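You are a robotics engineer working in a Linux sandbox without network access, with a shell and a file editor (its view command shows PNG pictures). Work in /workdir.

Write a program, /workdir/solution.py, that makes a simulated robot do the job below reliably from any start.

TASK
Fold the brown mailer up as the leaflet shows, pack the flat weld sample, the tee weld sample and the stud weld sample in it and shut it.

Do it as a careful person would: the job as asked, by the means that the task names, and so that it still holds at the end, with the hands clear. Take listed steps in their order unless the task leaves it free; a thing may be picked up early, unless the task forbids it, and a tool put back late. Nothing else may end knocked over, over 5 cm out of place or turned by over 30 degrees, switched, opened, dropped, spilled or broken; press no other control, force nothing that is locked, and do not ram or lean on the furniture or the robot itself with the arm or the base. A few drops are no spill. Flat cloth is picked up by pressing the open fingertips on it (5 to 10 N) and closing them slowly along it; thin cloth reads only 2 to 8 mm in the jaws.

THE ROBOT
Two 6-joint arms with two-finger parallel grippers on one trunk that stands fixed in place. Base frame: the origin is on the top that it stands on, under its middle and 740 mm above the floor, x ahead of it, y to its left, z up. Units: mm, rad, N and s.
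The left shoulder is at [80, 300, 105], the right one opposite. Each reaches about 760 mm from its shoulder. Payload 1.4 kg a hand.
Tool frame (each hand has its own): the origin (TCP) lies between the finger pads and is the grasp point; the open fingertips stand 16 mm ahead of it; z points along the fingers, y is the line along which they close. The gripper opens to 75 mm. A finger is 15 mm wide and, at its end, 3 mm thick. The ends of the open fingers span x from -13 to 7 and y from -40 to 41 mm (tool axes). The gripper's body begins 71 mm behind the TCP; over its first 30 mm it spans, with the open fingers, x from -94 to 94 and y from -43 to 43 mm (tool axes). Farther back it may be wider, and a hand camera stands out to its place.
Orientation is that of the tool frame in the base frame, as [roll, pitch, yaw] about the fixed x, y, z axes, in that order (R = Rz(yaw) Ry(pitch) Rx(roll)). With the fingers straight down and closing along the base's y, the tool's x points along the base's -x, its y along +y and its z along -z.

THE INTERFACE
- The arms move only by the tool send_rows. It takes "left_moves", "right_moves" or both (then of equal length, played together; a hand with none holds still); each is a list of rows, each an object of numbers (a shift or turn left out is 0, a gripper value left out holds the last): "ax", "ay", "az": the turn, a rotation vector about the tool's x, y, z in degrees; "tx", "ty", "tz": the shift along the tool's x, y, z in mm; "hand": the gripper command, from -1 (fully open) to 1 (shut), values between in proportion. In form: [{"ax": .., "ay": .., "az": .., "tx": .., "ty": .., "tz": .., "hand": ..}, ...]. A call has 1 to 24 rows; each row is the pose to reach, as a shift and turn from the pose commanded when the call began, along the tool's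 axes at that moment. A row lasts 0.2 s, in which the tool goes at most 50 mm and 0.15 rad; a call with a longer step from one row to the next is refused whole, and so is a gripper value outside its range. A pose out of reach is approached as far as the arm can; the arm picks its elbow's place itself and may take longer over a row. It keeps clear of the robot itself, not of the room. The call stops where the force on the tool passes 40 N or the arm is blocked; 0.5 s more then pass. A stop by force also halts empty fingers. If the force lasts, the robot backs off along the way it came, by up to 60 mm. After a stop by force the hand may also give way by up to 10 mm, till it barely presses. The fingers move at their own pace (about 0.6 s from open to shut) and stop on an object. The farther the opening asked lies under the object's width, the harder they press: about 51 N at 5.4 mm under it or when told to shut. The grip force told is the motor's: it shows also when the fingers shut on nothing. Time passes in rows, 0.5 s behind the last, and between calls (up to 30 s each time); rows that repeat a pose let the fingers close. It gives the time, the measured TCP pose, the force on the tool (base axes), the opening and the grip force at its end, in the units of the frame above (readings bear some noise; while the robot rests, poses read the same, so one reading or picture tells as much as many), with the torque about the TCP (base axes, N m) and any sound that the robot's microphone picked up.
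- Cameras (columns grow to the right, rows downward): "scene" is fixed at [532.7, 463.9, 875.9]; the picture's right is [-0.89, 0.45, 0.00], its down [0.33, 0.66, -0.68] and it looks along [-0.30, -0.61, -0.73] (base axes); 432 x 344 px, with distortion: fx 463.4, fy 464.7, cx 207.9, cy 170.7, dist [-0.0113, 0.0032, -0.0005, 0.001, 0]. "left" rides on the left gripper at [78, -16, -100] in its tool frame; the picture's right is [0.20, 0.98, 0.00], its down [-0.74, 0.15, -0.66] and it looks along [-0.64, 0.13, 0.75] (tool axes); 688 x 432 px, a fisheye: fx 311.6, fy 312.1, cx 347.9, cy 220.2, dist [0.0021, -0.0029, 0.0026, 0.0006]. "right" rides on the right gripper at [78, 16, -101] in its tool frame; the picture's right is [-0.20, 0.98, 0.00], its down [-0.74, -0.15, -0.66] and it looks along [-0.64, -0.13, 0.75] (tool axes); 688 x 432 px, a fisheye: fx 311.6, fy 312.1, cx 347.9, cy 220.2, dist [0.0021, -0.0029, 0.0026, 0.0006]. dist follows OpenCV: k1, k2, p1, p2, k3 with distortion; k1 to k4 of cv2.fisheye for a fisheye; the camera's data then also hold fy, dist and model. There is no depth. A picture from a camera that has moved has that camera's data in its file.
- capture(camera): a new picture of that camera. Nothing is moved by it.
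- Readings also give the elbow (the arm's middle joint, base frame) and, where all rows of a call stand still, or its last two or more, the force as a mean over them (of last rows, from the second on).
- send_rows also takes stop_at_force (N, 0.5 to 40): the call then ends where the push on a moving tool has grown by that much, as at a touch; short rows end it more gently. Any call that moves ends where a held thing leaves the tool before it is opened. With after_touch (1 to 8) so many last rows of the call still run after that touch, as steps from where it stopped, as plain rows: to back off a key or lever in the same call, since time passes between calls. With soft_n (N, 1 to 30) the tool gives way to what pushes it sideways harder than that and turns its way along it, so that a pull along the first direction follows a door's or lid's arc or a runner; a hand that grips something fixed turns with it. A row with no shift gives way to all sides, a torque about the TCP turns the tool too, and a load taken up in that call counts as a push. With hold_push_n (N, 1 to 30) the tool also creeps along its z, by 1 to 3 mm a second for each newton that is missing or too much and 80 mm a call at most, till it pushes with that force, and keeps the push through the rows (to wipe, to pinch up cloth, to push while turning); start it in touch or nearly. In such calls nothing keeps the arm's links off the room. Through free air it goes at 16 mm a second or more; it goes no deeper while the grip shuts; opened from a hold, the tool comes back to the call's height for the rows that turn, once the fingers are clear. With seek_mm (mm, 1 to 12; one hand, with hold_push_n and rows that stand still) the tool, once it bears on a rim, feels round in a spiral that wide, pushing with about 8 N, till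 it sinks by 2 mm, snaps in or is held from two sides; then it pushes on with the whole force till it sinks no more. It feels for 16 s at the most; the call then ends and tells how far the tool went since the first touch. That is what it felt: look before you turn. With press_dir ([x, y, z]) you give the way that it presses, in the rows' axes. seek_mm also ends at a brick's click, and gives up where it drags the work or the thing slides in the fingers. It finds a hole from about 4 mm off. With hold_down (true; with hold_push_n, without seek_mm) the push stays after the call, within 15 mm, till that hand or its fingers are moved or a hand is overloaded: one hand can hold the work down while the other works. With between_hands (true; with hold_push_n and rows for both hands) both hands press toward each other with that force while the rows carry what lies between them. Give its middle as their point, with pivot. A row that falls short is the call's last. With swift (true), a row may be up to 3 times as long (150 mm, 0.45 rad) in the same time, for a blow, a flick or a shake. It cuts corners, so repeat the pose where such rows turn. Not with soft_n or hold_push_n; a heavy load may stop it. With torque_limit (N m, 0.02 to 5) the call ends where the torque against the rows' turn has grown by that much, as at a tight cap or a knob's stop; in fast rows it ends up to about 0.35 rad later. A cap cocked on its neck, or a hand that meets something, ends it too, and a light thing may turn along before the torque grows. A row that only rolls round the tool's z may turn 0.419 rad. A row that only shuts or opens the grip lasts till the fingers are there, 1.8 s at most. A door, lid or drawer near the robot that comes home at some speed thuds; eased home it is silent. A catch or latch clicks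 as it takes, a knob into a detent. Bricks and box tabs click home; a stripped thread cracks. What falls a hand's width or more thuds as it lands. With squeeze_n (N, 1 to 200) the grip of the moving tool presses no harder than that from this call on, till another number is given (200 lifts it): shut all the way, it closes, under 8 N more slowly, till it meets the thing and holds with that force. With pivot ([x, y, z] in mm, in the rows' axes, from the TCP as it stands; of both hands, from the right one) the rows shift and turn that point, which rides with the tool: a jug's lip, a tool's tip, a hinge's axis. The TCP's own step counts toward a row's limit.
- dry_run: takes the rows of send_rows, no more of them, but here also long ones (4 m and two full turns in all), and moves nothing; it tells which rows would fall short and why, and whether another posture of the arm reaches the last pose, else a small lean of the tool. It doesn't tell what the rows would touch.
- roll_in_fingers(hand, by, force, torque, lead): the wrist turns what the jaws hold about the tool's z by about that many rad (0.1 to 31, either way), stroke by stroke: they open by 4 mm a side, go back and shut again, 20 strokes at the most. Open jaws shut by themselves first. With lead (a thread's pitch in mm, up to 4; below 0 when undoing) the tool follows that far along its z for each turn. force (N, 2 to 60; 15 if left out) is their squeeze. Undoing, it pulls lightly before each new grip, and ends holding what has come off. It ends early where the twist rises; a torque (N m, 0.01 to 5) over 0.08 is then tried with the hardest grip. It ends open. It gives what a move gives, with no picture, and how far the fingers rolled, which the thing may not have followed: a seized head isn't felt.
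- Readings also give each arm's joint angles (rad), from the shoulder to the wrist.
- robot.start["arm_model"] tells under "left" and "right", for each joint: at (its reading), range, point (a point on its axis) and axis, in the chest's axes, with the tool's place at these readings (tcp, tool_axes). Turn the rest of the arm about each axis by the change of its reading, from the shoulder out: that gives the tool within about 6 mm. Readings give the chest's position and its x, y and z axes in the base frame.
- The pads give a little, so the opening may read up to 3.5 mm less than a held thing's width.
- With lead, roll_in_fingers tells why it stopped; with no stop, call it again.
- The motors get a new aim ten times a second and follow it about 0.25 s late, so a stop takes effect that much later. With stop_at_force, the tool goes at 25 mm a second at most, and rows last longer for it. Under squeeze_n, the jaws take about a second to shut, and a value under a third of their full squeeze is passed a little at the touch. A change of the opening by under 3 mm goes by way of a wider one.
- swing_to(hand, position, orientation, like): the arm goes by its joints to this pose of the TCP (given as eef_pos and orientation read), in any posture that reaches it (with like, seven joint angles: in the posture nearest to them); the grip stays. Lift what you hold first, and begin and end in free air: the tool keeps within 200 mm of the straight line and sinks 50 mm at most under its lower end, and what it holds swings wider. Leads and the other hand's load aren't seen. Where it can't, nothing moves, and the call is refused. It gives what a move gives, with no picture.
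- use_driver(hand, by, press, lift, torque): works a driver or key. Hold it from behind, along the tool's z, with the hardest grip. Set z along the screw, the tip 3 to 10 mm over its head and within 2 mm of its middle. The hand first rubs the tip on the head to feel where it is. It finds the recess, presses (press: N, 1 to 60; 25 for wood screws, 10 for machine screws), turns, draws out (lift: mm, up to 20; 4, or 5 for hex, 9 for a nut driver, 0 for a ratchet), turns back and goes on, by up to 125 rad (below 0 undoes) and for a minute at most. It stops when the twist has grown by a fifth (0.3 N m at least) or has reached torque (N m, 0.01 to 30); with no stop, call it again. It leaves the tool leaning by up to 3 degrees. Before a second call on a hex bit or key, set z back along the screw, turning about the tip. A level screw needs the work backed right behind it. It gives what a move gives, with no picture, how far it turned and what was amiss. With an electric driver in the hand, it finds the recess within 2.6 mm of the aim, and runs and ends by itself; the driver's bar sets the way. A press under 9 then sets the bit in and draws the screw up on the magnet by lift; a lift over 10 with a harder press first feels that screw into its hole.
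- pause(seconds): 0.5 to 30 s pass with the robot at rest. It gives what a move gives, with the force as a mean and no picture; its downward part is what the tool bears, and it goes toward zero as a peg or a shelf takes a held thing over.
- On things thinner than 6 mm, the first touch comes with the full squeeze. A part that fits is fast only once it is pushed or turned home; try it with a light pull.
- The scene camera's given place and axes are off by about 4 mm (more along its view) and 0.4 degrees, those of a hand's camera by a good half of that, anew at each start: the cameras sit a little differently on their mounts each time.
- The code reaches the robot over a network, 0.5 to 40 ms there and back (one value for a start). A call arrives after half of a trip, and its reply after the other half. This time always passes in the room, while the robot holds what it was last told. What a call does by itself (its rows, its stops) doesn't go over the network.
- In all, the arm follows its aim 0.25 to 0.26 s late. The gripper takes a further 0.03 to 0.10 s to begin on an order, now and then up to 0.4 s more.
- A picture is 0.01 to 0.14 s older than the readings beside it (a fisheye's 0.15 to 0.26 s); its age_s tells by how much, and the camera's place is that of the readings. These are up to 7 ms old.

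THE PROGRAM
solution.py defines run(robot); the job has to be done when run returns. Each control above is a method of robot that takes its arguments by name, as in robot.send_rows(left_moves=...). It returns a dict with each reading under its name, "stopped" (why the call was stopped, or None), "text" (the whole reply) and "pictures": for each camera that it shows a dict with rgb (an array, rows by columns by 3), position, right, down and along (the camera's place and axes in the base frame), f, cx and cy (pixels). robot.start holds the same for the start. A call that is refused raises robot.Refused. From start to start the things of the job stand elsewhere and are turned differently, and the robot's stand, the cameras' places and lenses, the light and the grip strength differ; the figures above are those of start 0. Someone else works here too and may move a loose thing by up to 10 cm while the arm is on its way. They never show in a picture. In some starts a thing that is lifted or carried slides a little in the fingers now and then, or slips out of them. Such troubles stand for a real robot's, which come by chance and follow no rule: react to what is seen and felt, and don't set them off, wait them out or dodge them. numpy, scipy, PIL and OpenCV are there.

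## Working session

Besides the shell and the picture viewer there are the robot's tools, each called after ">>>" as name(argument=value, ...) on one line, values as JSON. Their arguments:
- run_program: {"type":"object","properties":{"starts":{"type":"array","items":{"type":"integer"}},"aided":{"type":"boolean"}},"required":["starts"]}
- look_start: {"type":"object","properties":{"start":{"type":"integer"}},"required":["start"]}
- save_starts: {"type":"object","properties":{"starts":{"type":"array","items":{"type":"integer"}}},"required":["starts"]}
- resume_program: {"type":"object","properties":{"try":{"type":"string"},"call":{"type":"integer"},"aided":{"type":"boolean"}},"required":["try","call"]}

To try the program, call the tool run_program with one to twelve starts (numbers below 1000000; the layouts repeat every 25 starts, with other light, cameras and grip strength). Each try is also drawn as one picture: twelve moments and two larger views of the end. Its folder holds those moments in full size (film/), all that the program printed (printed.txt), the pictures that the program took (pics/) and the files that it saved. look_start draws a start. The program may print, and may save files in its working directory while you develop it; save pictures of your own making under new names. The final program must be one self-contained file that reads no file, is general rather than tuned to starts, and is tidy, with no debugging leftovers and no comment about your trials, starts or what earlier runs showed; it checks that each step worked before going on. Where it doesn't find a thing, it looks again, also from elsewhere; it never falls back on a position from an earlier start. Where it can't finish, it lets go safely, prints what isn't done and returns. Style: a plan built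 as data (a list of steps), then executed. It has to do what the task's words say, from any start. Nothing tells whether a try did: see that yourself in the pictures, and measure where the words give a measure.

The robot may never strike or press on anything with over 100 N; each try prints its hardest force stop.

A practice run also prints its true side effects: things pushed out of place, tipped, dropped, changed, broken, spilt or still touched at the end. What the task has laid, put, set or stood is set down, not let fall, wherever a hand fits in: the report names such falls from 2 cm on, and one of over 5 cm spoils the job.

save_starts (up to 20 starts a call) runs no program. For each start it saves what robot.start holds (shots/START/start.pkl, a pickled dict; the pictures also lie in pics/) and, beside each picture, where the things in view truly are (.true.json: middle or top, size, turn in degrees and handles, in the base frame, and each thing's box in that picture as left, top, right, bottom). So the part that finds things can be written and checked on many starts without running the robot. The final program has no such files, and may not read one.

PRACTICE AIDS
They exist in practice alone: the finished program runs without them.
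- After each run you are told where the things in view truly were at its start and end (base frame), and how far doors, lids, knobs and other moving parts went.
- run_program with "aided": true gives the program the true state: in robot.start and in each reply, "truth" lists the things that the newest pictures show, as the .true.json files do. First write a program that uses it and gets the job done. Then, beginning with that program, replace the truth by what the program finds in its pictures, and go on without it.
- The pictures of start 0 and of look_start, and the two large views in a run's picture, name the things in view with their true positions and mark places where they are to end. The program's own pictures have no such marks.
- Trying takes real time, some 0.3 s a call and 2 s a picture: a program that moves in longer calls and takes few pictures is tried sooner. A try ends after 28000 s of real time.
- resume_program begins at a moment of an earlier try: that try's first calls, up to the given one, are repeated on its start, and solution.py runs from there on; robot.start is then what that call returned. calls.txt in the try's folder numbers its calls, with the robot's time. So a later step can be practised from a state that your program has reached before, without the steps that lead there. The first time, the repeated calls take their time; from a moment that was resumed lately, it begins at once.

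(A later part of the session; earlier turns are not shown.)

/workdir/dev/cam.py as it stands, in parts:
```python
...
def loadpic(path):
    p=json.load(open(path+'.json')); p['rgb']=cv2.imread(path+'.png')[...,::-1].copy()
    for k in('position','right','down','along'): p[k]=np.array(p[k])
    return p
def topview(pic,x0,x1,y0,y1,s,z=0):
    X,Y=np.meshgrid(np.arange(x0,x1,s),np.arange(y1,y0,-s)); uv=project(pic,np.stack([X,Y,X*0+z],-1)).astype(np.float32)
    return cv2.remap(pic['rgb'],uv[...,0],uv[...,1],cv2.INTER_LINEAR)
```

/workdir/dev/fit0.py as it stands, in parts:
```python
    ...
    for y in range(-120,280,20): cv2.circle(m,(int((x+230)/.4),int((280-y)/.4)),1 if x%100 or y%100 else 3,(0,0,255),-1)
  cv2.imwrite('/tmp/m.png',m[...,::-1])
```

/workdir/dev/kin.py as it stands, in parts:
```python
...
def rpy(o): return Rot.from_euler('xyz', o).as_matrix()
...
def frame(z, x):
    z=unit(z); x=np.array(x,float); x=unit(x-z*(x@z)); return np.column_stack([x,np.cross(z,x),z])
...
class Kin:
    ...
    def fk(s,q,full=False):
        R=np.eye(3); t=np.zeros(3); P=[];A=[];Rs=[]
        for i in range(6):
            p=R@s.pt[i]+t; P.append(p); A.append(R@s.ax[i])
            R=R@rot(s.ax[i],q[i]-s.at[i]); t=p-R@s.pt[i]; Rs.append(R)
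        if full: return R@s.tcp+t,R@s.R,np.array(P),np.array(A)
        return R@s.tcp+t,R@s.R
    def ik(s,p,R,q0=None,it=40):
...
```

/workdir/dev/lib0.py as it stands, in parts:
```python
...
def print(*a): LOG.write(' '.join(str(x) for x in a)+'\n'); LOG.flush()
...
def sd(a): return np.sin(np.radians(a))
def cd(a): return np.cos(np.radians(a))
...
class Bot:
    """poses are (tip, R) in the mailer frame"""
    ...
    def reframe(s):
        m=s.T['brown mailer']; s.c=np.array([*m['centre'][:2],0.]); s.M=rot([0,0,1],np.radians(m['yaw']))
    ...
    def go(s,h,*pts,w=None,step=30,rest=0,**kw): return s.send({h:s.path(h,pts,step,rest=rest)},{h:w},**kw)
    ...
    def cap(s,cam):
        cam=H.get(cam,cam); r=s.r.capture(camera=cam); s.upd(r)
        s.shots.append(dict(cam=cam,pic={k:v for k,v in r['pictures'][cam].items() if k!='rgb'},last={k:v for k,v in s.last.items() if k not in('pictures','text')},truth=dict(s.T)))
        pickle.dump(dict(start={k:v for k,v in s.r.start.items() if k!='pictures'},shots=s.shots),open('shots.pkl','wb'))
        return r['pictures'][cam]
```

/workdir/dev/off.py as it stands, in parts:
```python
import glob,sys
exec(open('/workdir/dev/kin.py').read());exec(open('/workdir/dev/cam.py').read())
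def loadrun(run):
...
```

```bash
cd /workdir; dev/last 3 0.6
```

```text
--- 17.7
71 R [-35 -79.5 10.7] e [-4.2 2.8 -0.9] F [-5 5 -1] w 75.0 fw=17.7 
72 R [-35 -79.5 -9.3] e [-4.5 3.3 7.3] F [4 1 23] w 74.8 fw=17.7 
78 R [-35.1 -79.4 -9.3] e [-4.3 3.5 7.4] F [2 -1 23] w 66.7 M-0,-3,2,1,t0 fw=17.6 
80 R [-35 -75.1 -2.6] e [-5.8 0.9 8.4] F [0 1 26] w 62.3 M-0,-3,2,1,t0 fw=35.1 
82 R [-35 -71.5 2.6] e [-4.8 -3.9 10.7] F [0 4 25] w 55.3 fw=46.4 
82 R [-35 -68.3 5.7] e [-4.9 -4.6 11.7] F [0 5 24] w 55.0 fw=55.0 
84 R [-35 -64.5 8.5] e [-4.6 -5.8 12.6] F [0 4 18] w 54.7 fw=63.5 
84 R [-35 -64.5 8.5] e [-4 -12.5 20 ] F [1 4 21] w 73.7 fw=26.2 
86 R [-35 -78.5 70.1] e [2.3 -3.3 -2.4] F [-4 3 -1] w 74.6 M3,5,2,1,t0 fw=26.0 
--- 26.0
88 R [-35 -79.5 10.7] e [-0.1 1.6 0.1] F [0 0 2] w 74.6 fw=26.0 
90 R [-35.1 -79.4 -9.3] e [-3.2 2.8 7 ] F [3 -2 22] w 74.6 fw=26.0 
96 R [-35.1 -79.4 -9.2] e [-3.3 3.7 7.2] F [2 0 23] w 61.5 M-1,-4,2,0,t0 fw=25.9 
97 R [-35 -72.6 -3.1] e [-4.9 3.6 7.6] F [4 0 25] w 49.4 M-1,-4,2,0,t0 fw=57.7 
98 R [-35 -69.1 1.5] e [-4.5 6.4 5.8] F [2 7 26] w 34.5 M-1,-4,2,0,t0 fw=84.3 
99 R [-35 -66.1 4.3] e [-3 2.5 4.7] F [0 5 17] w 21.2 M-1,-7,2,1,t0 fw=101.1 
100 R [-35 -62.6 6.8] e [-1.9 3.5 0 ] F [1 -1 2] w 2.4 M-2,-13,2,2,t1 fw=127.0 
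102 R [-35 -62.5 6.8] e [-1 -17.4 23.2] F [1 -1 16] w 73.6 M-2,-12,2,1,t0 fw=64.4 
104 R [-35 -78.5 70 ] e [2.2 -4.2 -1.6] F [-5 3 -1] w 74.7 M-1,-11,2,1,t0 fw=64.4 
--- 64.4
105 R [-35 -79.5 10.7] e [-2.2 3 -0.5] F [0 0 1] w 74.7 fw=64.4 
107 R [-35 -79.5 -9.3] e [-3.3 3.7 7.8] F [1 2 19] w 74.6 fw=64.4 
113 R [-35 -79.5 -9.3] e [-4.2 15.3 7.9] F [1 4 20] w 19.6 M-1,-12,2,1,t0 fw=73.0 
/workdir/runs/021_start3
```

```bash
cd /workdir
tail -3 runs/021_start3/calls.txt
dev/mk <<'E'
def run(robot):
    b=Bot(robot,3)
    def RX(th): return frame((0,-sd(th),-cd(th)),(-1,0,0))
    def P(th,w,z=-3,X=-35,Y=-46):
        R=RX(th); return np.array([X,Y,z])-R[:,1]*w/2,R
    def S(ph,r=22,X=-35): return np.array([X,-51.6-r*cd(ph),1.5+r*sd(ph)]),RX(ph-90)
    b.cap('R'); b.reframe()
    b.go('R',S(75,25),w=40,squeeze_n=200,rest=2)
    for top,hold in((140,0),(140,15)):
        b.reframe()
        b.go('R',S(80,25),w=40,rest=1); b.go('R',S(80,25),w=0,rest=3)
        b.go('R',S(110,22),S(top,22),rest=1)
        if hold: robot.pause(seconds=hold)
        b.go('R',S(110,22),S(80,25)); b.go('R',S(80,25),w=60,rest=3)
    for hold in(0,15):
        b.reframe(); z=-6
        b.go('R',S(90,80),w=75); b.go('R',P(0,75,80,Y=5),P(0,75,15,Y=5)); b.go('R',P(5,75,z,Y=5),step=6,rest=1)
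        b.go('R',P(15,75,z,Y=5),P(25,75,z-2,Y=7)); 
        for w in(55,35,20): b.go('R',P(25,w,z-2,Y=9),w=w,rest=1)
        b.go('R',P(12,20,z,Y=9),rest=1); b.cap('R')
        if hold: robot.pause(seconds=hold)
        b.go('R',P(25,20,z,Y=9)); 
        for w in(45,75): b.go('R',P(25,w,z-2,Y=7),w=w,rest=1)
        b.go('R',P(5,75,z,Y=5),P(0,75,80,Y=5)); b.cap('R')
E
```

```text
56 107.4 s send_rows
57 113.1 s send_rows
58 113.1 s capture
```

>>> resume_program(try="runs/021_start3", call=58, aided=true)

```text
start 3: the program ran to its end; ended at 192 s after 42 calls; force stops 1, the hardest at 45 N; side effects: none; picture: runs/022_start3/film.png
truly, at the start (base frame, mm): brown mailer middle [223.0, -50.0, 2.0], turned 75.0 degrees; flat weld sample middle [326.0, 233.0, 9.0], turned 83.0 degrees; brown mailer inside top [219.0, -49.0, 3.0], turned 75.0 degrees; tee weld sample middle [134.0, 122.0, 9.0], turned -169.0 degrees; stud weld sample middle [-3.0, 135.0, 11.0], turned 159.0 degrees; brown mailer left front ear middle [274.0, -174.0, 2.0], turned to -0.0 degrees (shut 90.0, open 0.0); brown mailer right inner wall middle [271.0, 130.0, 2.0], turned to -0.0 degrees (shut 90.0, open 0.0); brown mailer right wall top middle [262.0, 98.0, 2.0], turned to -0.0 degrees (shut 90.0, open 0.0); brown mailer left inner wall middle [176.0, -229.0, 2.0], turned to -0.0 degrees (shut 90.0, open 0.0); brown mailer left wall top middle [184.0, -198.0, 2.0], turned to -0.0 degrees (shut 90.0, open 0.0); brown mailer left outer wall middle [193.0, -165.0, 2.0], turned to -0.0 degrees (shut 90.0, open 0.0); brown mailer front wall middle [302.0, -71.0, 2.0], turned to 0.0 degrees (shut 90.0, open 0.0); brown mailer right front ear middle [328.0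, 34.0, 2.0], turned to -0.0 degrees (shut 90.0, open 0.0); brown mailer right outer wall middle [253.0, 65.0, 2.0], turned to -0.0 degrees (shut 90.0, open 0.0); brown mailer right back ear middle [173.0, 75.0, 2.0], turned to 0.0 degrees (shut 90.0, open 0.0); brown mailer left back ear middle [118.0, -133.0, 2.0], turned to 0.0 degrees (shut 90.0, open 0.0)
truly, at the end (base frame, mm): brown mailer middle [250.0, -58.0, 2.0], turned 80.0 degrees; flat weld sample middle [326.0, 233.0, 9.0], turned 83.0 degrees; brown mailer inside top [246.0, -57.0, 3.0], turned 80.0 degrees; tee weld sample middle [134.0, 123.0, 9.0], turned -167.0 degrees; stud weld sample middle [-3.0, 135.0, 11.0], turned 159.0 degrees; brown mailer front wall middle [303.0, -67.0, 32.0], turned to 86.0 degrees (shut 90.0, open 0.0); brown mailer left front ear middle [286.0, -173.0, 30.0], turned to -6.3 degrees (shut 90.0, open 0.0); brown mailer left outer wall middle [229.0, -175.0, 2.0], turned to 0.0 degrees (shut 90.0, open 0.0); brown mailer right front ear middle [324.0, 38.0, 30.0], turned to -6.2 degrees (shut 90.0, open 0.0); brown mailer left wall top middle [223.0, -208.0, 2.0], turned to 0.0 degrees (shut 90.0, open 0.0); brown mailer back wall middle [169.0, -43.0, 2.0], turned to -0.0 degrees (shut 90.0, open 0.0); brown mailer left back ear middle [152.0, -150.0, 2.0], turned to 1.1 degrees (shut 90.0, open 0.0); brown mailer right outer wall middle [271.0, 59.0, 2.0], turned to 0.3 degrees (shut 90.0, open 0.0); brown mailer left inner wall middle [217.0, -241.0, 2.0], turned to 0.0 degrees (shut 90.0, open 0.0); brown mailer right wall top middle [277.0, 93.0, 2.0], turned to -0.1 degrees (shut 90.0, open 0.0); brown mailer right back ear middle [189.0, 62.0, 2.0], turned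 to 0.5 degrees (shut 90.0, open 0.0)
truly, parts that move: brown mailer left front ear turns from 90 (shut) to 0 (open) degrees: -0 at the start, -17.2 to -0 on the way, -6.3 at the end; brown mailer right inner wall turns from 90 (shut) to 0 (open) degrees: -0 at the start, -0.1 to -0 on the way, -0.1 at the end; brown mailer right wall top turns from 90 (shut) to 0 (open) degrees: -0 at the start, -0.2 to 0.1 on the way, -0.1 at the end; brown mailer left inner wall turns from 90 (shut) to 0 (open) degrees: -0 at the start, -0 to -0 on the way, 0 at the end; brown mailer left wall top turns from 90 (shut) to 0 (open) degrees: -0 at the start, -0.1 to -0 on the way, 0 at the end; brown mailer left outer wall turns from 90 (shut) to 0 (open) degrees: -0 at the start, -0 to 1.8 on the way, 0 at the end; brown mailer front wall turns from 90 (shut) to 0 (open) degrees: 0 at the start, 0 to 144.2 on the way, 86 at the end; brown mailer right front ear turns from 90 (shut) to 0 (open) degrees: -0 at the start, -17.2 to -0 on the way, -6.2 at the end
```

```bash
cd /workdir; dev/last 3 0.6
```

```text
114 R [-35 -58.1 25.7] e [3.9 -12.5 -9.3] F [-6 5 -1] w 39.6 M3,-3,2,1,t0 fw=63.9 
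115 R [-35 -55.9 26.1] e [2.8 -8.8 -9.8] F [2 -2 -1] w 39.6 fw=63.9 
117 R [-35 -55.9 26.1] e [1 -5.8 -7.9] F [1 -1 1] w 2.0 M-2,-10,2,0,t0 fw=81.2 
120 R [-35 -34.7 15.7] e [-1 -14.9 -1.6] F [2 1 12] w 2.4 M-3,-15,2,2,t0 fw=141.9 lfe=-7.0 rfe=-7.0 
123 R [-35 -55.9 26.1] e [0.1 -19.9 -6.9] F [-1 1 8] w 2.0 M-1,-27,4,-1,t2 fw=86.5 lbe=1.5 lfe=-1.3 low=1.8 rfe=-1.1 
124 R [-35 -55.9 26.1] e [3.2 -13.1 -9.4] F [-1 0 2] w 59.9 M-1,-26,2,0,t0 fw=73.2 lbe=1.4 lfe=-1.3 rfe=-1.1 
125 R [-35 -55.9 26.1] e [4.6 -12.5 -9.6] F [-6 5 -1] w 39.9 fw=73.2 lbe=1.4 lfe=-1.3 rfe=-1.1 
127 R [-35 -55.9 26.1] e [2.9 -9.1 -7.7] F [-4 3 1] w 2.0 M-1,-14,2,-1,t0 fw=82.6 lbe=1.3 lfe=-1.3 rfe=-1.1 
130 R [-35 -34.7 15.7] e [-0.1 -14.8 -2.8] F [-2 3 13] w 2.5 M-3,-16,2,1,t0 fw=142.2 lbe=1.3 lfe=-7.7 rfe=-7.7 
148 R [-35 -55.9 26.1] e [3.4 -19.9 -6.1] F [-3 3 1] w 2.0 M0,-26,3,-1,t1 fw=86.1 lbe=1.4 lfe=-6.2 low=1.3 rfe=-6.2 
150 R [-35 -55.9 26.1] e [4 -12.5 -7.8] F [-4 5 0] w 60.4 M-2,-22,2,0,t0 fw=85.0 lbe=1.4 lfe=-6.2 rfe=-6.2 
150 R [-35 -51.6 81.5] e [9.1 -7.7 -10.7] F [-1 -1 -2] w 75.0 fw=85.0 lbe=1.4 lfe=-6.2 rfe=-6.2 
152 R [-35 -32.5 15 ] e [1.5 -6.8 -7.9] F [0 1 0] w 75.0 fw=85.0 lbe=1.4 lfe=-6.2 rfe=-6.2 
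153 R [-35 -32.4 -2.7] e [-0.8 -6.6 2.4] F [4 0 31] w 74.8 fw=85.0 lbe=1.4 lfe=-6.2 rfe=-6.2 
 STOP stopped in row 4 (right hand): the force on the tool passed its limit at 45 N (the readings are from after the stop); the commanded pose is now the measured one
154 R [-33.2 -38.4 14.9] e [0 0 0] F [-1 4 15] w 74.8 fw=85.0 lbe=1.4 lfe=-6.2 rfe=-6.2 
155 R [-35 -15.9 3.6] e [0.9 -13.1 10.1] F [2 1 22] w 54.1 M-1,-2,2,0,t0 fw=104.1 lbe=1.4 lfe=-6.2 rfe=-6.2 
156 R [-35 -6.9 -0.6] e [0 -15.4 9.9] F [3 1 21] w 34.8 M-1,-2,2,0,t0 fw=124.7 lbe=1.3 lfe=-6.2 rfe=-6.2 
157 R [-35 -0.1 -3.7] e [1.2 -23.1 11.6] F [1 -3 13] w 20.6 M-1,-2,2,0,t0 fw=140.1 lbe=1.3 lfe=-8.3 rfe=-8.3 
158 R [-35 -0.8 -3.9] e [0.4 -27.8 9.1] F [-2 -1 14] w 20.7 M-1,-2,2,0,t0 fw=136.3 lbe=1.3 lfe=-6.8 rfe=-6.8 
 STOP stopped in row 2 (right hand): the held thing left the tool; the commanded pose is now the measured one
160 R [-33.1 -25.9 9.4] e [0 0 0] F [-5 2 2] w 19.8 M-1,10,2,0,t0 fw=114.0 lbe=1.3 lfe=-6.3 rfe=-6.3 
160 R [-35 -13.4 1.5] e [2.3 -15.8 11.1] F [-1 -4 11] w 44.2 M-0,17,2,0,t0 fw=91.4 lbe=1.3 lfe=-6.3 rfe=-6.3 
162 R [-35 -27 7.9] e [1.6 -15.5 12.1] F [-1 0 12] w 74.2 M-0,17,2,0,t0 fw=86.0 lbe=1.2 lfe=-6.3 rfe=-6.3 
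163 R [-35 -32.5 80 ] e [2.5 -2.5 -5.2] F [1 0 -2] w 75.0 M-0,18,2,0,t0 fw=86.0 lbe=1.2 lfe=-6.3 rfe=-6.3 
164 R [-35 -51.6 81.5] e [-0.6 0.9 -3.7] F [-4 3 -3] w 75.0 fw=86.0 lbe=1.2 lfe=-6.3 rfe=-6.3 
165 R [-35 -32.5 15 ] e [-4.2 7.3 -0 ] F [-1 -1 2] w 75.0 fw=86.0 lbe=1.2 lfe=-6.3 rfe=-6.3 
167 R [-35 -32.4 -2.7] e [-5.5 10.6 4.2] F [3 -4 19] w 74.8 fw=86.0 lbe=1.2 lfe=-6.3 rfe=-6.3 
168 R [-35 -27 7.9] e [-8 7.8 6.1] F [2 4 27] w 74.7 fw=98.7 lbe=1.2 lfe=-6.3 rfe=-6.3 
169 R [-35 -15.9 3.6] e [-7.7 2.4 8.1] F [2 5 26] w 54.6 M0,-2,2,0,t0 fw=119.4 lbe=1.2 lfe=-6.3 rfe=-6.3 
170 R [-35 -6.9 -0.6] e [-4.4 -8.7 10.8] F [1 -1 16] w 34.8 M0,-2,2,0,t0 fw=136.6 lbe=1.2 lfe=-6.7 rfe=-6.7 
171 R [-35 -0.1 -3.8] e [-3.9 -14.1 11.5] F [3 -4 12] w 20.2 M-0,11,2,0,t0 fw=136.8 lbe=1.2 lfe=-7.3 rfe=-7.3 
172 R [-35 -0.8 -3.9] e [-3.5 -17.6 9.3] F [-4 -1 10] w 20.4 M-0,11,2,0,t0 fw=131.1 lbe=1.2 lfe=-6.3 rfe=-6.3 
 STOP stopped in row 2 (right hand): the held thing left the tool; the commanded pose is now the measured one
189 R [-35.5 -17.5 8.9] e [0 0 0] F [-4 -1 0] w 19.9 M1,24,2,1,t0 fw=106.7 lbe=1.1 lfe=-6.3 rfe=-6.2 
190 R [-35 -13.4 1.5] e [-1.4 -9 10.5] F [3 -1 19] w 44.3 M0,30,2,1,t0 fw=86.5 lbe=1.1 lfe=-6.3 rfe=-6.2 
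191 R [-35 -27 7.9] e [-1.8 -9.2 10.9] F [-1 3 20] w 74.3 M0,30,2,1,t0 fw=86.0 lbe=1.1 lfe=-6.3 rfe=-6.2 
192 R [-35 -32.5 80 ] e [4.6 -1.8 -3.8] F [-2 2 -1] w 75.0 M0,30,2,1,t0 fw=86.0 lbe=1.1 lfe=-6.3 rfe=-6.2 
/workdir/runs/022_start3
```

```bash
cd /workdir
cat > /tmp/t.py <<'E'
exec(open('/workdir/dev/kin.py').read()); exec(open('/workdir/dev/cam.py').read())
ims=[]
for n in range(25):
    p=loadpic(f'/workdir/shots/{n}/pics/000_scene'); s=5
    t=topview(p,-300,750,-700,750,s)[...,::-1].copy()
    f=lambda x,y:(int((x+300)/s),int((750-y)/s))
    cv2.line(t,f(320,-700),f(320,750),(0,0,255),1); cv2.circle(t,f(0,0),10,(0,255,0),1)
    for y in(-300,300): cv2.circle(t,f(60,y),4,(0,255,0),1)
    cv2.putText(t,str(n),(3,14),0,.5,(0,255,255),1); ims.append(np.rot90(t).copy())
cv2.imwrite('/tmp/m.png',np.vstack([np.hstack(ims[i:i+5]) for i in range(0,25,5)]))
E
python3 /tmp/t.py
```

```text
(no output)
```

View /tmp/m.png

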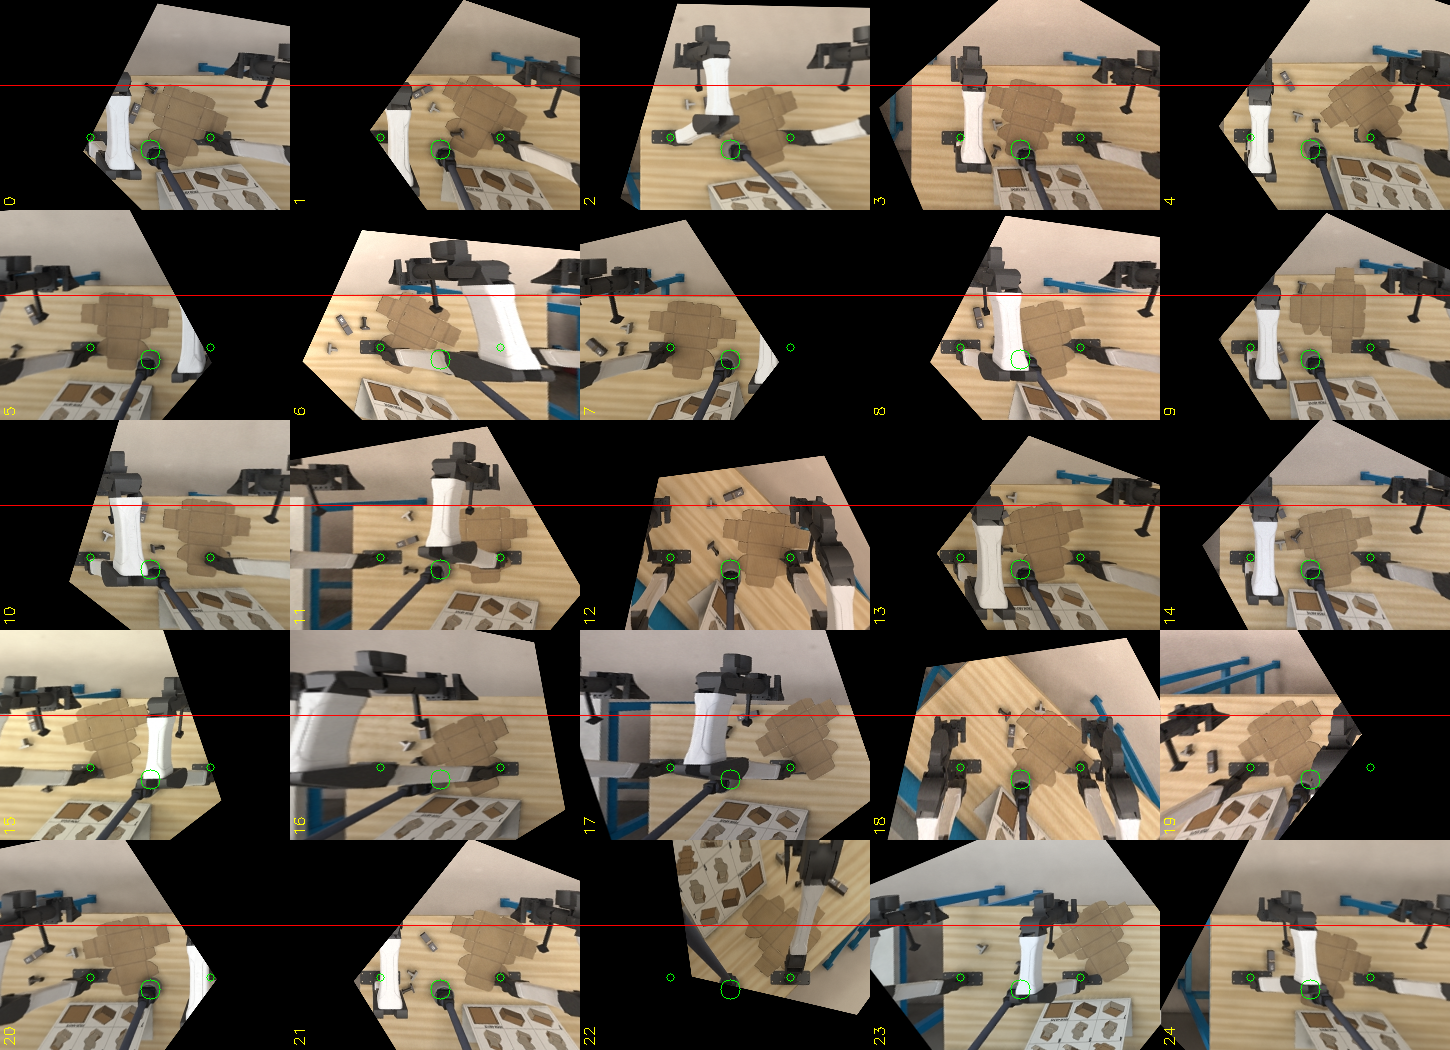

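```bash
cd /workdir
cat > /tmp/k.py <<'E'
exec(open('/workdir/dev/kin.py').read())
np.set_printoptions(precision=2)
st=pickle.load(open('/workdir/shots/3/start.pkl','rb')); k=Kin(st,'right')
C=pickle.load(open('/workdir/runs/021_start3/calls.pkl','rb'))
D=[];T=[]
for c in C:
    l=c['last']; q=np.array(l['right_joint angles'])[J]; qm=k.ik(np.array(l['right_eef_pos']),rpy(l['right_orientation']),q)[0]; qc=k.ik(*c['cmd']['R'],q)[0]
    p,R,P,A=k.fk(q,True); tau=np.cross(A,p-P)@l['right_contact_force']/1000+A@l['right_wrist_torque']
    D.append(qm-qc);T.append(tau); print(np.round((qm-qc)*1000).astype(int),tau,np.round((qm-q)*1000).astype(int))
D=np.array(D);T=np.array(T)
for j in range(6): a=np.polyfit(D[:,j],T[:,j],1); print(j,a,np.std(T[:,j]-np.polyval(a,D[:,j])))
print(C[3]['last']['text'])
E
python3 /tmp/k.py
```

```text
[ 0 -1  8  9  0  2] [ 0.23  0.71  2.3   1.6  -0.22  0.25] [ 1 -1  1  0  0  1]
[  3 -11 -12  43   3   2] [ 0.93 -7.02 -5.52  0.11  0.1   0.04] [ 1  0  1  0 -1  0]
[  2 -15  -8  39   0   1] [ 0.28 -6.78 -5.14  0.53  0.1  -0.02] [ 1  1 -1 -1  0  1]
[  3 -16 -11  46  11 -11] [ 0.09 -6.87 -5.11  0.86  0.29 -0.05] [ 1  2 -3  2  2  1]
[  4 -17 -11  38  35 -17] [ 0.99 -6.54 -4.87  0.59  0.61 -0.12] [ 2  0 -1  1  1  1]
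[  3 -17 -11  40  40 -15] [ 1.3  -6.18 -4.72  0.38  0.81 -0.12] [ 1  1 -1  0  0  0]
[  0 -19  -7  33  44 -19] [ 0.83 -4.54 -3.28  0.45  1.07 -0.23] [ 1  3 -2  1  0  1]
[  2 -21  -5  21  95 -43] [ 1.   -5.32 -4.16  0.34  1.63 -0.45] [ 1  1 -2  1  0  0]
[  2   0   9 -26  15  13] [ 0.01  0.47  1.67  1.16 -0.05  0.18] [-1  1  0  0 -2  2]
[  4   9 -10  13   2  11] [-0.06 -0.65 -0.56  0.06  0.13  0.02] [ 0 -2  2 -1  1  2]
[  2 -11 -12  38   2   6] [-0.03 -6.44 -5.16  0.23  0.19 -0.01] [ 1  2 -1  0  0  0]
[  1 -12 -11  39  -5   2] [ 0.25 -6.67 -4.95  0.63 -0.12  0.1 ] [ 0  0  0  0 -1  0]
[  5 -16 -10  47   0  -8] [ 0.5  -6.88 -5.99  0.2   0.31 -0.17] [-1  0 -1  0 -1  0]
[  7 -13 -15  58 -20 -12] [ 2.01 -6.82 -5.3   0.56  0.14 -0.08] [ 1  2 -1  2  1  3]
[  9  -7 -10  38   2 -11] [ 1.39 -4.16 -2.95  0.55  0.5  -0.2 ] [ 1  1 -1  1  0  1]
[  7  -7   4  13 -14 -15] [-0.08 -0.52 -0.64  0.03  0.18 -0.21] [ 1 -1 -1  1  0  0]
[  5  -9  -7   0 140 -38] [ 0.09 -4.38 -3.83 -0.16  1.78 -0.43] [ 1  2 -2  1  1  2]
[  1   0   5 -23  19  14] [-0.1   0.45  1.72  1.21  0.    0.14] [ 1  0  0  0 -1  0]
[ 2 -1  5  7 -1  9] [ 0.13 -0.31 -0.2   0.09 -0.02  0.05] [ 1  1 -3  3  0  0]
[  3 -15  -9  38   1  10] [ 0.57 -5.61 -3.58  0.74  0.2   0.07] [ 0 -1  0 -1  0  1]
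[  5 -12 -11  68 -45  11] [ 1.19 -5.41 -3.15  1.35 -0.64  0.25] [ 2  0  0 -1  1  2]
0 [100.99   0.21] 0.540076533468167
1 [314.8   -1.12] 1.5980878415480537
2 [314.6   -1.14] 1.2018890524308798
3 [-1.58  0.59] 0.4564311704480584
4 [13.44  0.12] 0.22137195400626955
5 [10.91  0.01] 0.07743994414933573
clock: 79.9
left_eef_pos: [399.1, 296.4, 111.5]
left_orientation: [-3.132, 0.006, -3.134]
left_contact_force: [-0.3, -0.1, 0.3]
left_wrist_torque: [0.04, 0.0, -0.02]
left_width: 75.0
left_finger_force: 0.0
left_joint angles: [0.003, 0.428, 0.0, 1.358, 1.351, 1.56, 0.01]
left_elbow: [189.1, 299.0, 345.2]
right_eef_pos: [292.3, -107.6, 23.7]
right_orientation: [-2.93, -0.016, -1.826]
right_contact_force: [-0.7, 0.4, 25.9]
right_wrist_torque: [0.38, 0.89, -0.14]
right_width: 62.3
right_finger_force: 9.5
right_joint angles: [0.864, 0.255, 0.0, 1.969, 0.838, 1.766, -0.461]
right_elbow: [115.9, -233.9, 360.1]
right joints allow a turn about the tool's z of: [2.618, -1.571]
chest position: [0.1, -0.3, 104.9]
chest axes: [[1.0, 0.0, 0.0002], [0.0, 1.0, -0.0001], [-0.0002, 0.0001, 1.0]]
stops so far: 1, the hardest at 40 N
```

```bash
mkdir -p /workdir/src; cd /workdir
python3 - <<'E'
import json,glob
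S=set()
for n in range(25):
    for f in glob.glob(f'/workdir/shots/{n}/pics/*.true.json'):
        for t in json.load(open(f))['things']:
            if 'size' in t and ('sample' in t['name'] or t['name']=='brown mailer'): S.add((t['name'],tuple(t['size']),t.get('tilt')))
for s in sorted(S,key=str): print(s)
T=json.load(open('/workdir/shots/3/pics/000_scene.true.json'))['things']; print([t for t in T if 'now' in t][0])
E
cat > src/a_geom.py <<'E'
"""Fold a roll-end mailer, pack three weld samples in it and shut it."""
import cv2
import numpy as np
from scipy.spatial.transform import Rotation

UP = np.array([0.0, 0.0, 1.0])
HANDS = ("left", "right")


class Trouble(Exception):
    """A step did not work."""


# ---------------------------------------------------------------- geometry

def sind(a):
    return np.sin(np.radians(a))


def cosd(a):
    return np.cos(np.radians(a))


def unit(v):
    v = np.asarray(v, float)
    return v / np.linalg.norm(v)


def rotation(vector):
    return cv2.Rodrigues(np.asarray(vector, float))[0]


def turn_of(matrix):
    return Rotation.from_matrix(matrix).as_rotvec()


def rigid(matrix=np.eye(3), point=(0, 0, 0)):
    out = np.eye(4)
    out[:3, :3], out[:3, 3] = matrix, point
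    return out


def shift(x=0.0, y=0.0, z=0.0):
    return rigid(point=(x, y, z))


def turn(axis, degrees, about=(0, 0, 0)):
    matrix = rotation(unit(axis) * np.radians(degrees))
    return rigid(matrix, about - matrix @ about)


def pose(point, z, x):
    """The frame at a point with the given z axis and its x axis as near to x as can be."""
    z = unit(z)
    x = unit(x - z * np.dot(x, z))
    return rigid(np.column_stack([x, np.cross(z, x), z]), point)


def planar(x, y, yaw):
    return shift(x, y) @ turn(UP, yaw)


def inverse(frame):
    return rigid(frame[:3, :3].T, -frame[:3, :3].T @ frame[:3, 3])


def apply(frame, points):
    return np.asarray(points, float) @ frame[:3, :3].T + frame[:3, 3]


def between(a, b, part):
    matrix = a[:3, :3] @ rotation(turn_of(a[:3, :3].T @ b[:3, :3]) * part)
    return rigid(matrix, a[:3, 3] + (b[:3, 3] - a[:3, 3]) * part)


def apart(a, b):
    """Distance in mm and angle in degrees between two frames."""
    return np.linalg.norm(a[:3, 3] - b[:3, 3]), np.degrees(np.linalg.norm(turn_of(a[:3, :3].T @ b[:3, :3])))


def wrap(degrees, period=360):
    return (degrees + period / 2) % period - period / 2

E
cat > src/b_box.py <<'E'

# ---------------------------------------------------------------- the mailer
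# Mailer frame: origin under the middle of the floor panel, y toward the lid, z up.

CARD = 3.0


def mirrored(half):
    return half + [(-x, y) for x, y in reversed(half)]


def make_panels():
    """name: (parent, point on the crease, outward direction, outline), all in the flat blank."""
    ear = [(85, 110.4), (108, 109.2), (133, 95), (133, 59), (129, 54.4), (85, 54.4)]
    panels = {
        "floor": (None, (0, 0), (1, 0), mirrored([(88.2, -51.6), (88.2, 51.5)])),
        "front": ("floor", (0, -51.6), (0, -1), mirrored(
            [(3.5, -104), (8, -107.6), (9.5, -112.8), (86, -112.8), (86, -51.6)])),
        "back": ("floor", (0, 51.5), (0, 1), mirrored([(86, 51.5), (86, 112.4)])),
        "lid": ("back", (0, 112.4), (0, 1), mirrored([(78.5, 112.4), (78.5, 212)])),
        "tuck": ("lid", (0, 212), (0, 1), mirrored(
            [(73.3, 212), (73.3, 248), (70.6, 258), (63.3, 265.3), (53.3, 268)])),
    }
    for side, sign in (("+", 1), ("-", -1)):
        for name, parent, x, y, outline in (
                ("wing", "lid", 77.1, 171, [(77.1, 115), (92, 119), (104, 127), (118, 141), (129.6, 157),
                                            (129.4, 186), (82, 205), (77.1, 205)]),
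                ("back ear", "back", 85, 82, ear),
                ("front ear", "front", 85, -82, [(x, -y) for x, y in ear]),
                ("outer", "floor", 88.2, 0, [(88.2, -52.6), (149.3, -52.6), (149.3, 52.6), (88.2, 52.6)]),
                ("top", "outer" + side, 149.3, 0, [(149.3, -50), (156.2, -50), (156.2, 50), (149.3, 50)]),
                ("inner", "top" + side, 156.2, 0, [(156.2, -49.5), (215.5, -46.5), (215.5, -9), (218.5, -8),
                                                   (218.5, 8), (215.5, 9), (215.5, 46.5), (156.2, 49.5)])):
            panels[name + side] = (parent, (sign * x, y), (sign, 0), [(sign * a, b) for a, b in outline])
    return panels


PANELS = make_panels()
HINGES = [name for name in PANELS if name != "floor"]
# Crease frames: x away from the crease along the flat panel, y along the crease, z out of the inner face.
CREASE = {name: pose((*point, CARD / 2), UP, np.array([*out, 0.0])) for name, (_, point, out, _) in PANELS.items()}


def fold(degrees):
    """A fold about a crease, in that crease's frame."""
    return turn((0, -1, 0), degrees)


class Mailer:
    """Where the mailer lies and how far each crease is folded."""

    def __init__(self, place=(0, 0, 0), angles=None):
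        self.place = np.array(place, float)
        self.angles = dict.fromkeys(HINGES, 0.0) | (angles or {})

    def but(self, angles):
        return Mailer(self.place, self.angles | angles)

    def frame(self):
        return planar(*self.place)

    def panel(self, name):
        """Takes points of the flat blank to where this panel now has them."""
        if name == "floor":
            return self.frame()
        return self.flap(name) @ inverse(CREASE[name])

    def crease(self, name):
        """The crease's frame, fixed to the parent panel."""
        return self.panel(PANELS[name][0]) @ CREASE[name]

    def flap(self, name):
        """The crease's frame, fixed to the panel itself."""
        return self.crease(name) @ fold(self.angles[name])

E
cat > src/c_arm.py <<'E'

# ---------------------------------------------------------------- the arms
# All hand poses are those of the point between the fingertips, with the tool's axes.

JOINTS = [0, 1, 3, 4, 5, 6]
FINGERTIP = shift(1.5, 0, 16)
HALF_TURN = turn(UP, 180)
STIFFNESS = np.array([300, 450, 450, 11, 12, 11.0])  # N m / rad, of the joints' servos
FLEX = np.array([0, 0.6, -2.3, 12.2, 3.9, 0]) / 1000  # rad / N m, unseen by the motors
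POLE = np.array([(0, 0, 20, 50), (0, 0, 60, 40)] + [(0, 0, z, 20) for z in range(100, 600, 30)], float)


def hand_spheres(width, side):
    """The hand as spheres (x, y, z, radius) in the tool frame."""
    spheres = [(-80, 0, -102, 15), (10, 4 * side, -118, 8), (35, 8 * side, -113, 8), (58, 12 * side, -108, 8),
               (81, 16 * side, -103, 16)]
    spheres += [(-44, 0, z, 31) for z in (-110, -140, -172)] + [(x, 0, -76, 18) for x in (-5, -42, -78)]
    for sign in (-1, 1):
        spheres += [(x, sign * max(32, width / 2 + 20), -74, 17) for x in (-5, -42, -78)]
        spheres += [(x, sign * (width / 2 + r - 2), z, r) for x, z, r in (
            (4, 13, 3), (-2, 13, 3), (3, 5, 4), (-7, 5, 4), (2, -7, 6), (-15, -7, 6), (0, -24, 9), (-26, -24, 9),
            (-3, -45, 13), (-28, -45, 13), (-50, -50, 11))]
    return np.array(spheres, float)


def clearance(a, b):
    return (np.linalg.norm(a[:, None, :3] - b[None, :, :3], axis=2) - a[:, None, 3] - b[None, :, 3]).min()


class Arm:
    """One arm's kinematics, with the joint offsets that the pictures have shown."""

    def __init__(self, start, name):
        model, chest = start["arm_model"][name], np.array(start["chest position"])
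        self.name, self.side = name, 1 if name == "right" else -1
        self.home = np.array(model["at"])[JOINTS]
        self.range = np.array(model["range"])[JOINTS]
        self.points = np.array(model["point"])[JOINTS] + chest
        self.axes = np.array([unit(axis) for axis in np.array(model["axis"])[JOINTS]])
        u, _, v = np.linalg.svd(np.array(model["tool_axes"]).T)
        self.tool = rigid(u @ v, np.array(model["tcp"]) + chest)
        self.offsets = np.zeros(6)
        self.trim = np.zeros(6)
        self.joints = self.home
        self.read(start)
        self.commanded, self.goal = self.tcp, self.tip()

    def read(self, reply):
        name = self.name
        self.tcp = rigid(Rotation.from_euler("xyz", reply[name + "_orientation"]).as_matrix(),
                         reply[name + "_eef_pos"])
        self.joints = self.solve(self.tcp, np.array(reply[name + "_joint angles"])[JOINTS])[0]
        self.width = reply[name + "_width"]
        self.force = np.array(reply[name + "_contact_force"])

    def chain(self, q):
        """The tool frame, and each joint's point and axis."""
        matrix, offset, points, axes = np.eye(3), np.zeros(3), [], []
        for point, axis, angle in zip(self.points, self.axes, q - self.home):
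            points.append(matrix @ point + offset)
            axes.append(matrix @ axis)
            matrix = matrix @ rotation(axis * angle)
            offset = points[-1] - matrix @ point
        return rigid(matrix, offset) @ self.tool, np.array(points), np.array(axes)

    def solve(self, tcp, q):
        """Joint angles near q for a tool frame, and what is left of the error."""
        for _ in range(80):
            now, points, axes = self.chain(q)
            error = np.r_[tcp[:3, 3] - now[:3, 3], 200 * turn_of(tcp[:3, :3] @ now[:3, :3].T)]
            if np.abs(error).max() < 0.03:
                break
            jacobian = np.vstack([np.cross(axes, now[:3, 3] - points).T, 200 * axes.T])
            step = jacobian.T @ np.linalg.solve(jacobian @ jacobian.T + 25 * np.eye(6), error)
            q = np.clip(q + step * min(1, 0.4 / np.abs(step).max()), self.range[:, 0] - 0.4, self.range[:, 1] + 0.4)
        return q, np.linalg.norm(error)

    def sag(self, q):
        """How far the links' weight bends the joints beyond their readings."""
        tcp, points, axes = self.chain(q)
        masses = ((1.3, points[1:3].mean(0), 2), (1.0, points[2:4].mean(0), 3), (0.45, points[3:5].mean(0), 4),
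                  (0.4, points[5], 5), (0.8, apply(tcp, (-35, 0, -80)), 6))
        torque = np.zeros(6)
        for mass, middle, n in masses:
            torque[:n] -= 9.81e-3 * mass * np.cross(axes[:n], middle - points[:n])[:, 2]
        return FLEX * torque

    def tip(self, q=None):
        """Where the fingertips truly are at these readings."""
        q = self.joints if q is None else q
        return self.chain(q + self.offsets + self.sag(q))[0] @ FINGERTIP

    def readings_for(self, tip, near=None):
        """The readings at which the fingertips are at a pose, and the room left to the joints' ends."""
        tcp = tip @ inverse(FINGERTIP)
        if near is None:
            near = self.home.copy()
            away = tcp[:3, 3] - 200 * tcp[:3, 2] - self.points[0]
            near[0] = np.arctan2(away[1], away[0])
        q, error = self.solve(tcp, near)
        q = q - self.offsets - self.sag(q)
        return q, min(q - self.range[:, 0]).clip(max=min(self.range[:, 1] - q)) if error < 1 else -error

    def lean_for(self, q, point, force):
        """How far the command has to lead the joints for the hand to push with a force at a point."""
        _, points, axes = self.chain(q)
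        return np.cross(axes, point - points) @ force / 1000 / STIFFNESS

    def spheres(self, q=None, width=None):
        """The whole arm as spheres."""
        tcp, points, axes = self.chain((self.joints if q is None else q) + self.offsets)
        hand = hand_spheres(self.width if width is None else width, self.side)
        motor = axes[4] * np.sign((points[4] - points[5]) @ axes[4])
        wrist = points[4] - motor * ((points[4] - points[5]) @ motor)
        links = [(*(wrist + 55 * motor), 34), (*(wrist + 82 * motor), 34), (*points[3], 46),
                 (*((points[3] + wrist + 50 * motor) / 2), 36), (*points[2], 48)]
        for part in (0.2, 0.4, 0.6, 0.8):
            links += [(*(points[2] + (points[3] - points[2]) * part), 38),
                      (*(points[1] + (points[2] - points[1]) * part), 36)]
        links += [(*points[1], 48), (*points[0][:2], 40, 45)]
        return np.vstack([np.c_[apply(tcp, hand[:, :3]), hand[:, 3]], links])

E
cat > /tmp/s.py <<'E'
import pickle
for f in('a_geom','b_box','c_arm'): exec(open(f'/workdir/src/{f}.py').read())
np.set_printoptions(suppress=True,precision=2,linewidth=200)
st=pickle.load(open('/workdir/shots/3/start.pkl','rb')); A={h:Arm(st,h) for h in HANDS}
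print(A['left'].range.T)
def ev(m,name,s,h):
    out=[]
    for fl in(1,-1):
        mm=9;pg=999;lo=999;bs=999;q=None
        for tau,w in((-3,75),(30,50),(58,3)):
            T=m.crease(name)@shift(-8 if w>5 else 0,s,1.5)@fold(tau)@pose((w/2 if w>5 else 0,0,0 if w>5 else 12),-UP,np.array([0,fl,0.]))
            q,r=A[h].readings_for(T,q); S=A[h].spheres(q,w); mm=min(mm,r); pg=min(pg,clearance(S,POLE)); lo=min(lo,(S[39:-1,2]-S[39:-1,3]).min()); bs=min(bs,clearance(S[:43],S[-2:]))
        out.append((round(mm,2),int(pg),int(lo),int(bs),fl))
    return max(out,key=lambda o:min(o[0]*100,o[1],o[2],o[3]))
for place in((330,-40,90),(330,0,90),(330,0,110),(330,0,70),(310,0,120)):
    m=Mailer(place); print(place)
    for name,ss in(('tuck',(-45,45)),('wing+',(0,)),('wing-',(0,)),('inner+',(25,)),('inner-',(-25,))):
        print('  ',name,[(s,h[0],*map(float,e)) for s in ss for h in HANDS if (e:=ev(m,name,s,h))[0]>-.1])
E
python3 /tmp/s.py
```

```text
('brown mailer', (176.0, 103.0, 3.0), 0)
('flat weld sample', (100.0, 30.0, 18.0), 0)
('stud weld sample', (58.0, 38.0, 21.0), 0)
('stud weld sample', (58.0, 38.0, 21.0), 1)
('stud weld sample', (58.0, 38.0, 21.0), 2)
('stud weld sample', (58.0, 38.0, 21.0), 6)
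('stud weld sample', (58.0, 38.0, 21.0), 7)
('tee weld sample', (50.0, 44.0, 18.0), 0)
{'name': 'brown mailer left front ear', 'centre': [274.0, -174.0, 2.0], 'handles': [[266.0, -190.0, 2.0]], 'moves': 'turns', 'axis': [-0.97, 0.26, 0.0], 'pivot': [281.0, -153.0, 2.0], 'now': -0.0, 'shut_open': [90.0, 0.0], 'box': [146, 141, 164, 159]}
[[-2.58 -1.54  0.03 -1.54  0.03 -2.06]
 [ 3.02  2.06  3.05  1.54  3.11  2.06]]
(330, -40, 90)
   tuck [(-45, 'l', -0.09, -19.0, 18.0, 129.0, -1.0), (45, 'r', 0.01, -19.0, 13.0, 49.0, 1.0)]
   wing+ [(0, 'r', 0.27, 42.0, 56.0, 58.0, 1.0)]
   wing- [(0, 'l', 0.19, 27.0, 56.0, 118.0, -1.0)]
   inner+ [(25, 'r', 0.02, 107.0, 56.0, 151.0, -1.0)]
   inner- []
(330, 0, 90)
   tuck [(-45, 'l', -0.03, -19.0, 15.0, 89.0, -1.0), (45, 'r', -0.03, -19.0, 15.0, 89.0, 1.0)]
   wing+ [(0, 'r', 0.33, 30.0, 56.0, 87.0, 1.0)]
   wing- [(0, 'l', 0.34, 30.0, 56.0, 87.0, -1.0)]
   inner+ []
   inner- []
(330, 0, 110)
   tuck [(-45, 'l', 0.31, 13.0, 39.0, 165.0, -1.0), (45, 'l', 0.07, 44.0, 45.0, 255.0, -1.0)]
   wing+ [(0, 'r', 0.47, 24.0, 56.0, 106.0, 1.0)]
   wing- [(0, 'l', 0.11, 51.0, 56.0, 112.0, -1.0)]
   inner+ []
   inner- [(-25, 'r', -0.07, 183.0, 23.0, 166.0, -1.0)]
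(330, 0, 70)
   tuck [(-45, 'r', 0.07, 44.0, 45.0, 256.0, 1.0), (45, 'r', 0.31, 13.0, 39.0, 166.0, 1.0)]
   wing+ [(0, 'r', 0.11, 51.0, 56.0, 112.0, 1.0)]
   wing- [(0, 'l', 0.47, 24.0, 56.0, 105.0, -1.0)]
   inner+ [(25, 'l', -0.07, 183.0, 23.0, 165.0, 1.0)]
   inner- []
(310, 0, 120)
   tuck [(-45, 'l', 0.41, -5.0, 56.0, 178.0, -1.0), (45, 'l', -0.02, 40.0, 56.0, 267.0, -1.0)]
   wing+ [(0, 'r', 0.53, -1.0, 56.0, 78.0, 1.0)]
   wing- [(0, 'l', -0.0, 76.0, 56.0, 127.0, -1.0), (0, 'r', 0.03, 57.0, 12.0, 37.0, -1.0)]
   inner+ [(25, 'r', -0.04, 89.0, 56.0, 238.0, 1.0)]
   inner- [(-25, 'r', 0.12, 171.0, 32.0, 178.0, -1.0)]
```

```bash
cd /workdir; cat > /tmp/s2.py <<'E'
src=open('/tmp/s.py').read().split('for place in')[0]; exec(src)
a=A['right']
for r in(150,200,250,300,350,400,450,500,550):
    row=[]
    for z in(0,60,120,170):
        best=None
        for t in range(40,-41,-2):
            q,m=a.readings_for(pose((60+r,-300,z),(-sind(t),0,-cosd(t)),np.array([-1.,0,0])))
            if m>0.02: best=t;break
        row.append(best)
    best=None
    for t in range(40,-41,-2):
        q,m=a.readings_for(pose((60+r,-300,0),(-sind(t),0,-cosd(t)),np.array([0,1.,0])))
        if m>0.02: best=t;break
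    print(r,row,best)
E
python3 /tmp/s2.py
```

```text
[[-2.58 -1.54  0.03 -1.54  0.03 -2.06]
 [ 3.02  2.06  3.05  1.54  3.11  2.06]]
150 [40, 36, 10, -8] 40
200 [40, 28, 10, -4] 40
250 [34, 22, 8, -4] 36
300 [26, 16, 4, -6] 28
350 [18, 10, 0, -8] 22
400 [10, 4, -6, -14] 16
450 [2, -4, -12, -20] 8
500 [-8, -14, -20, -26] 0
550 [-18, -24, -30, -36] -10
```

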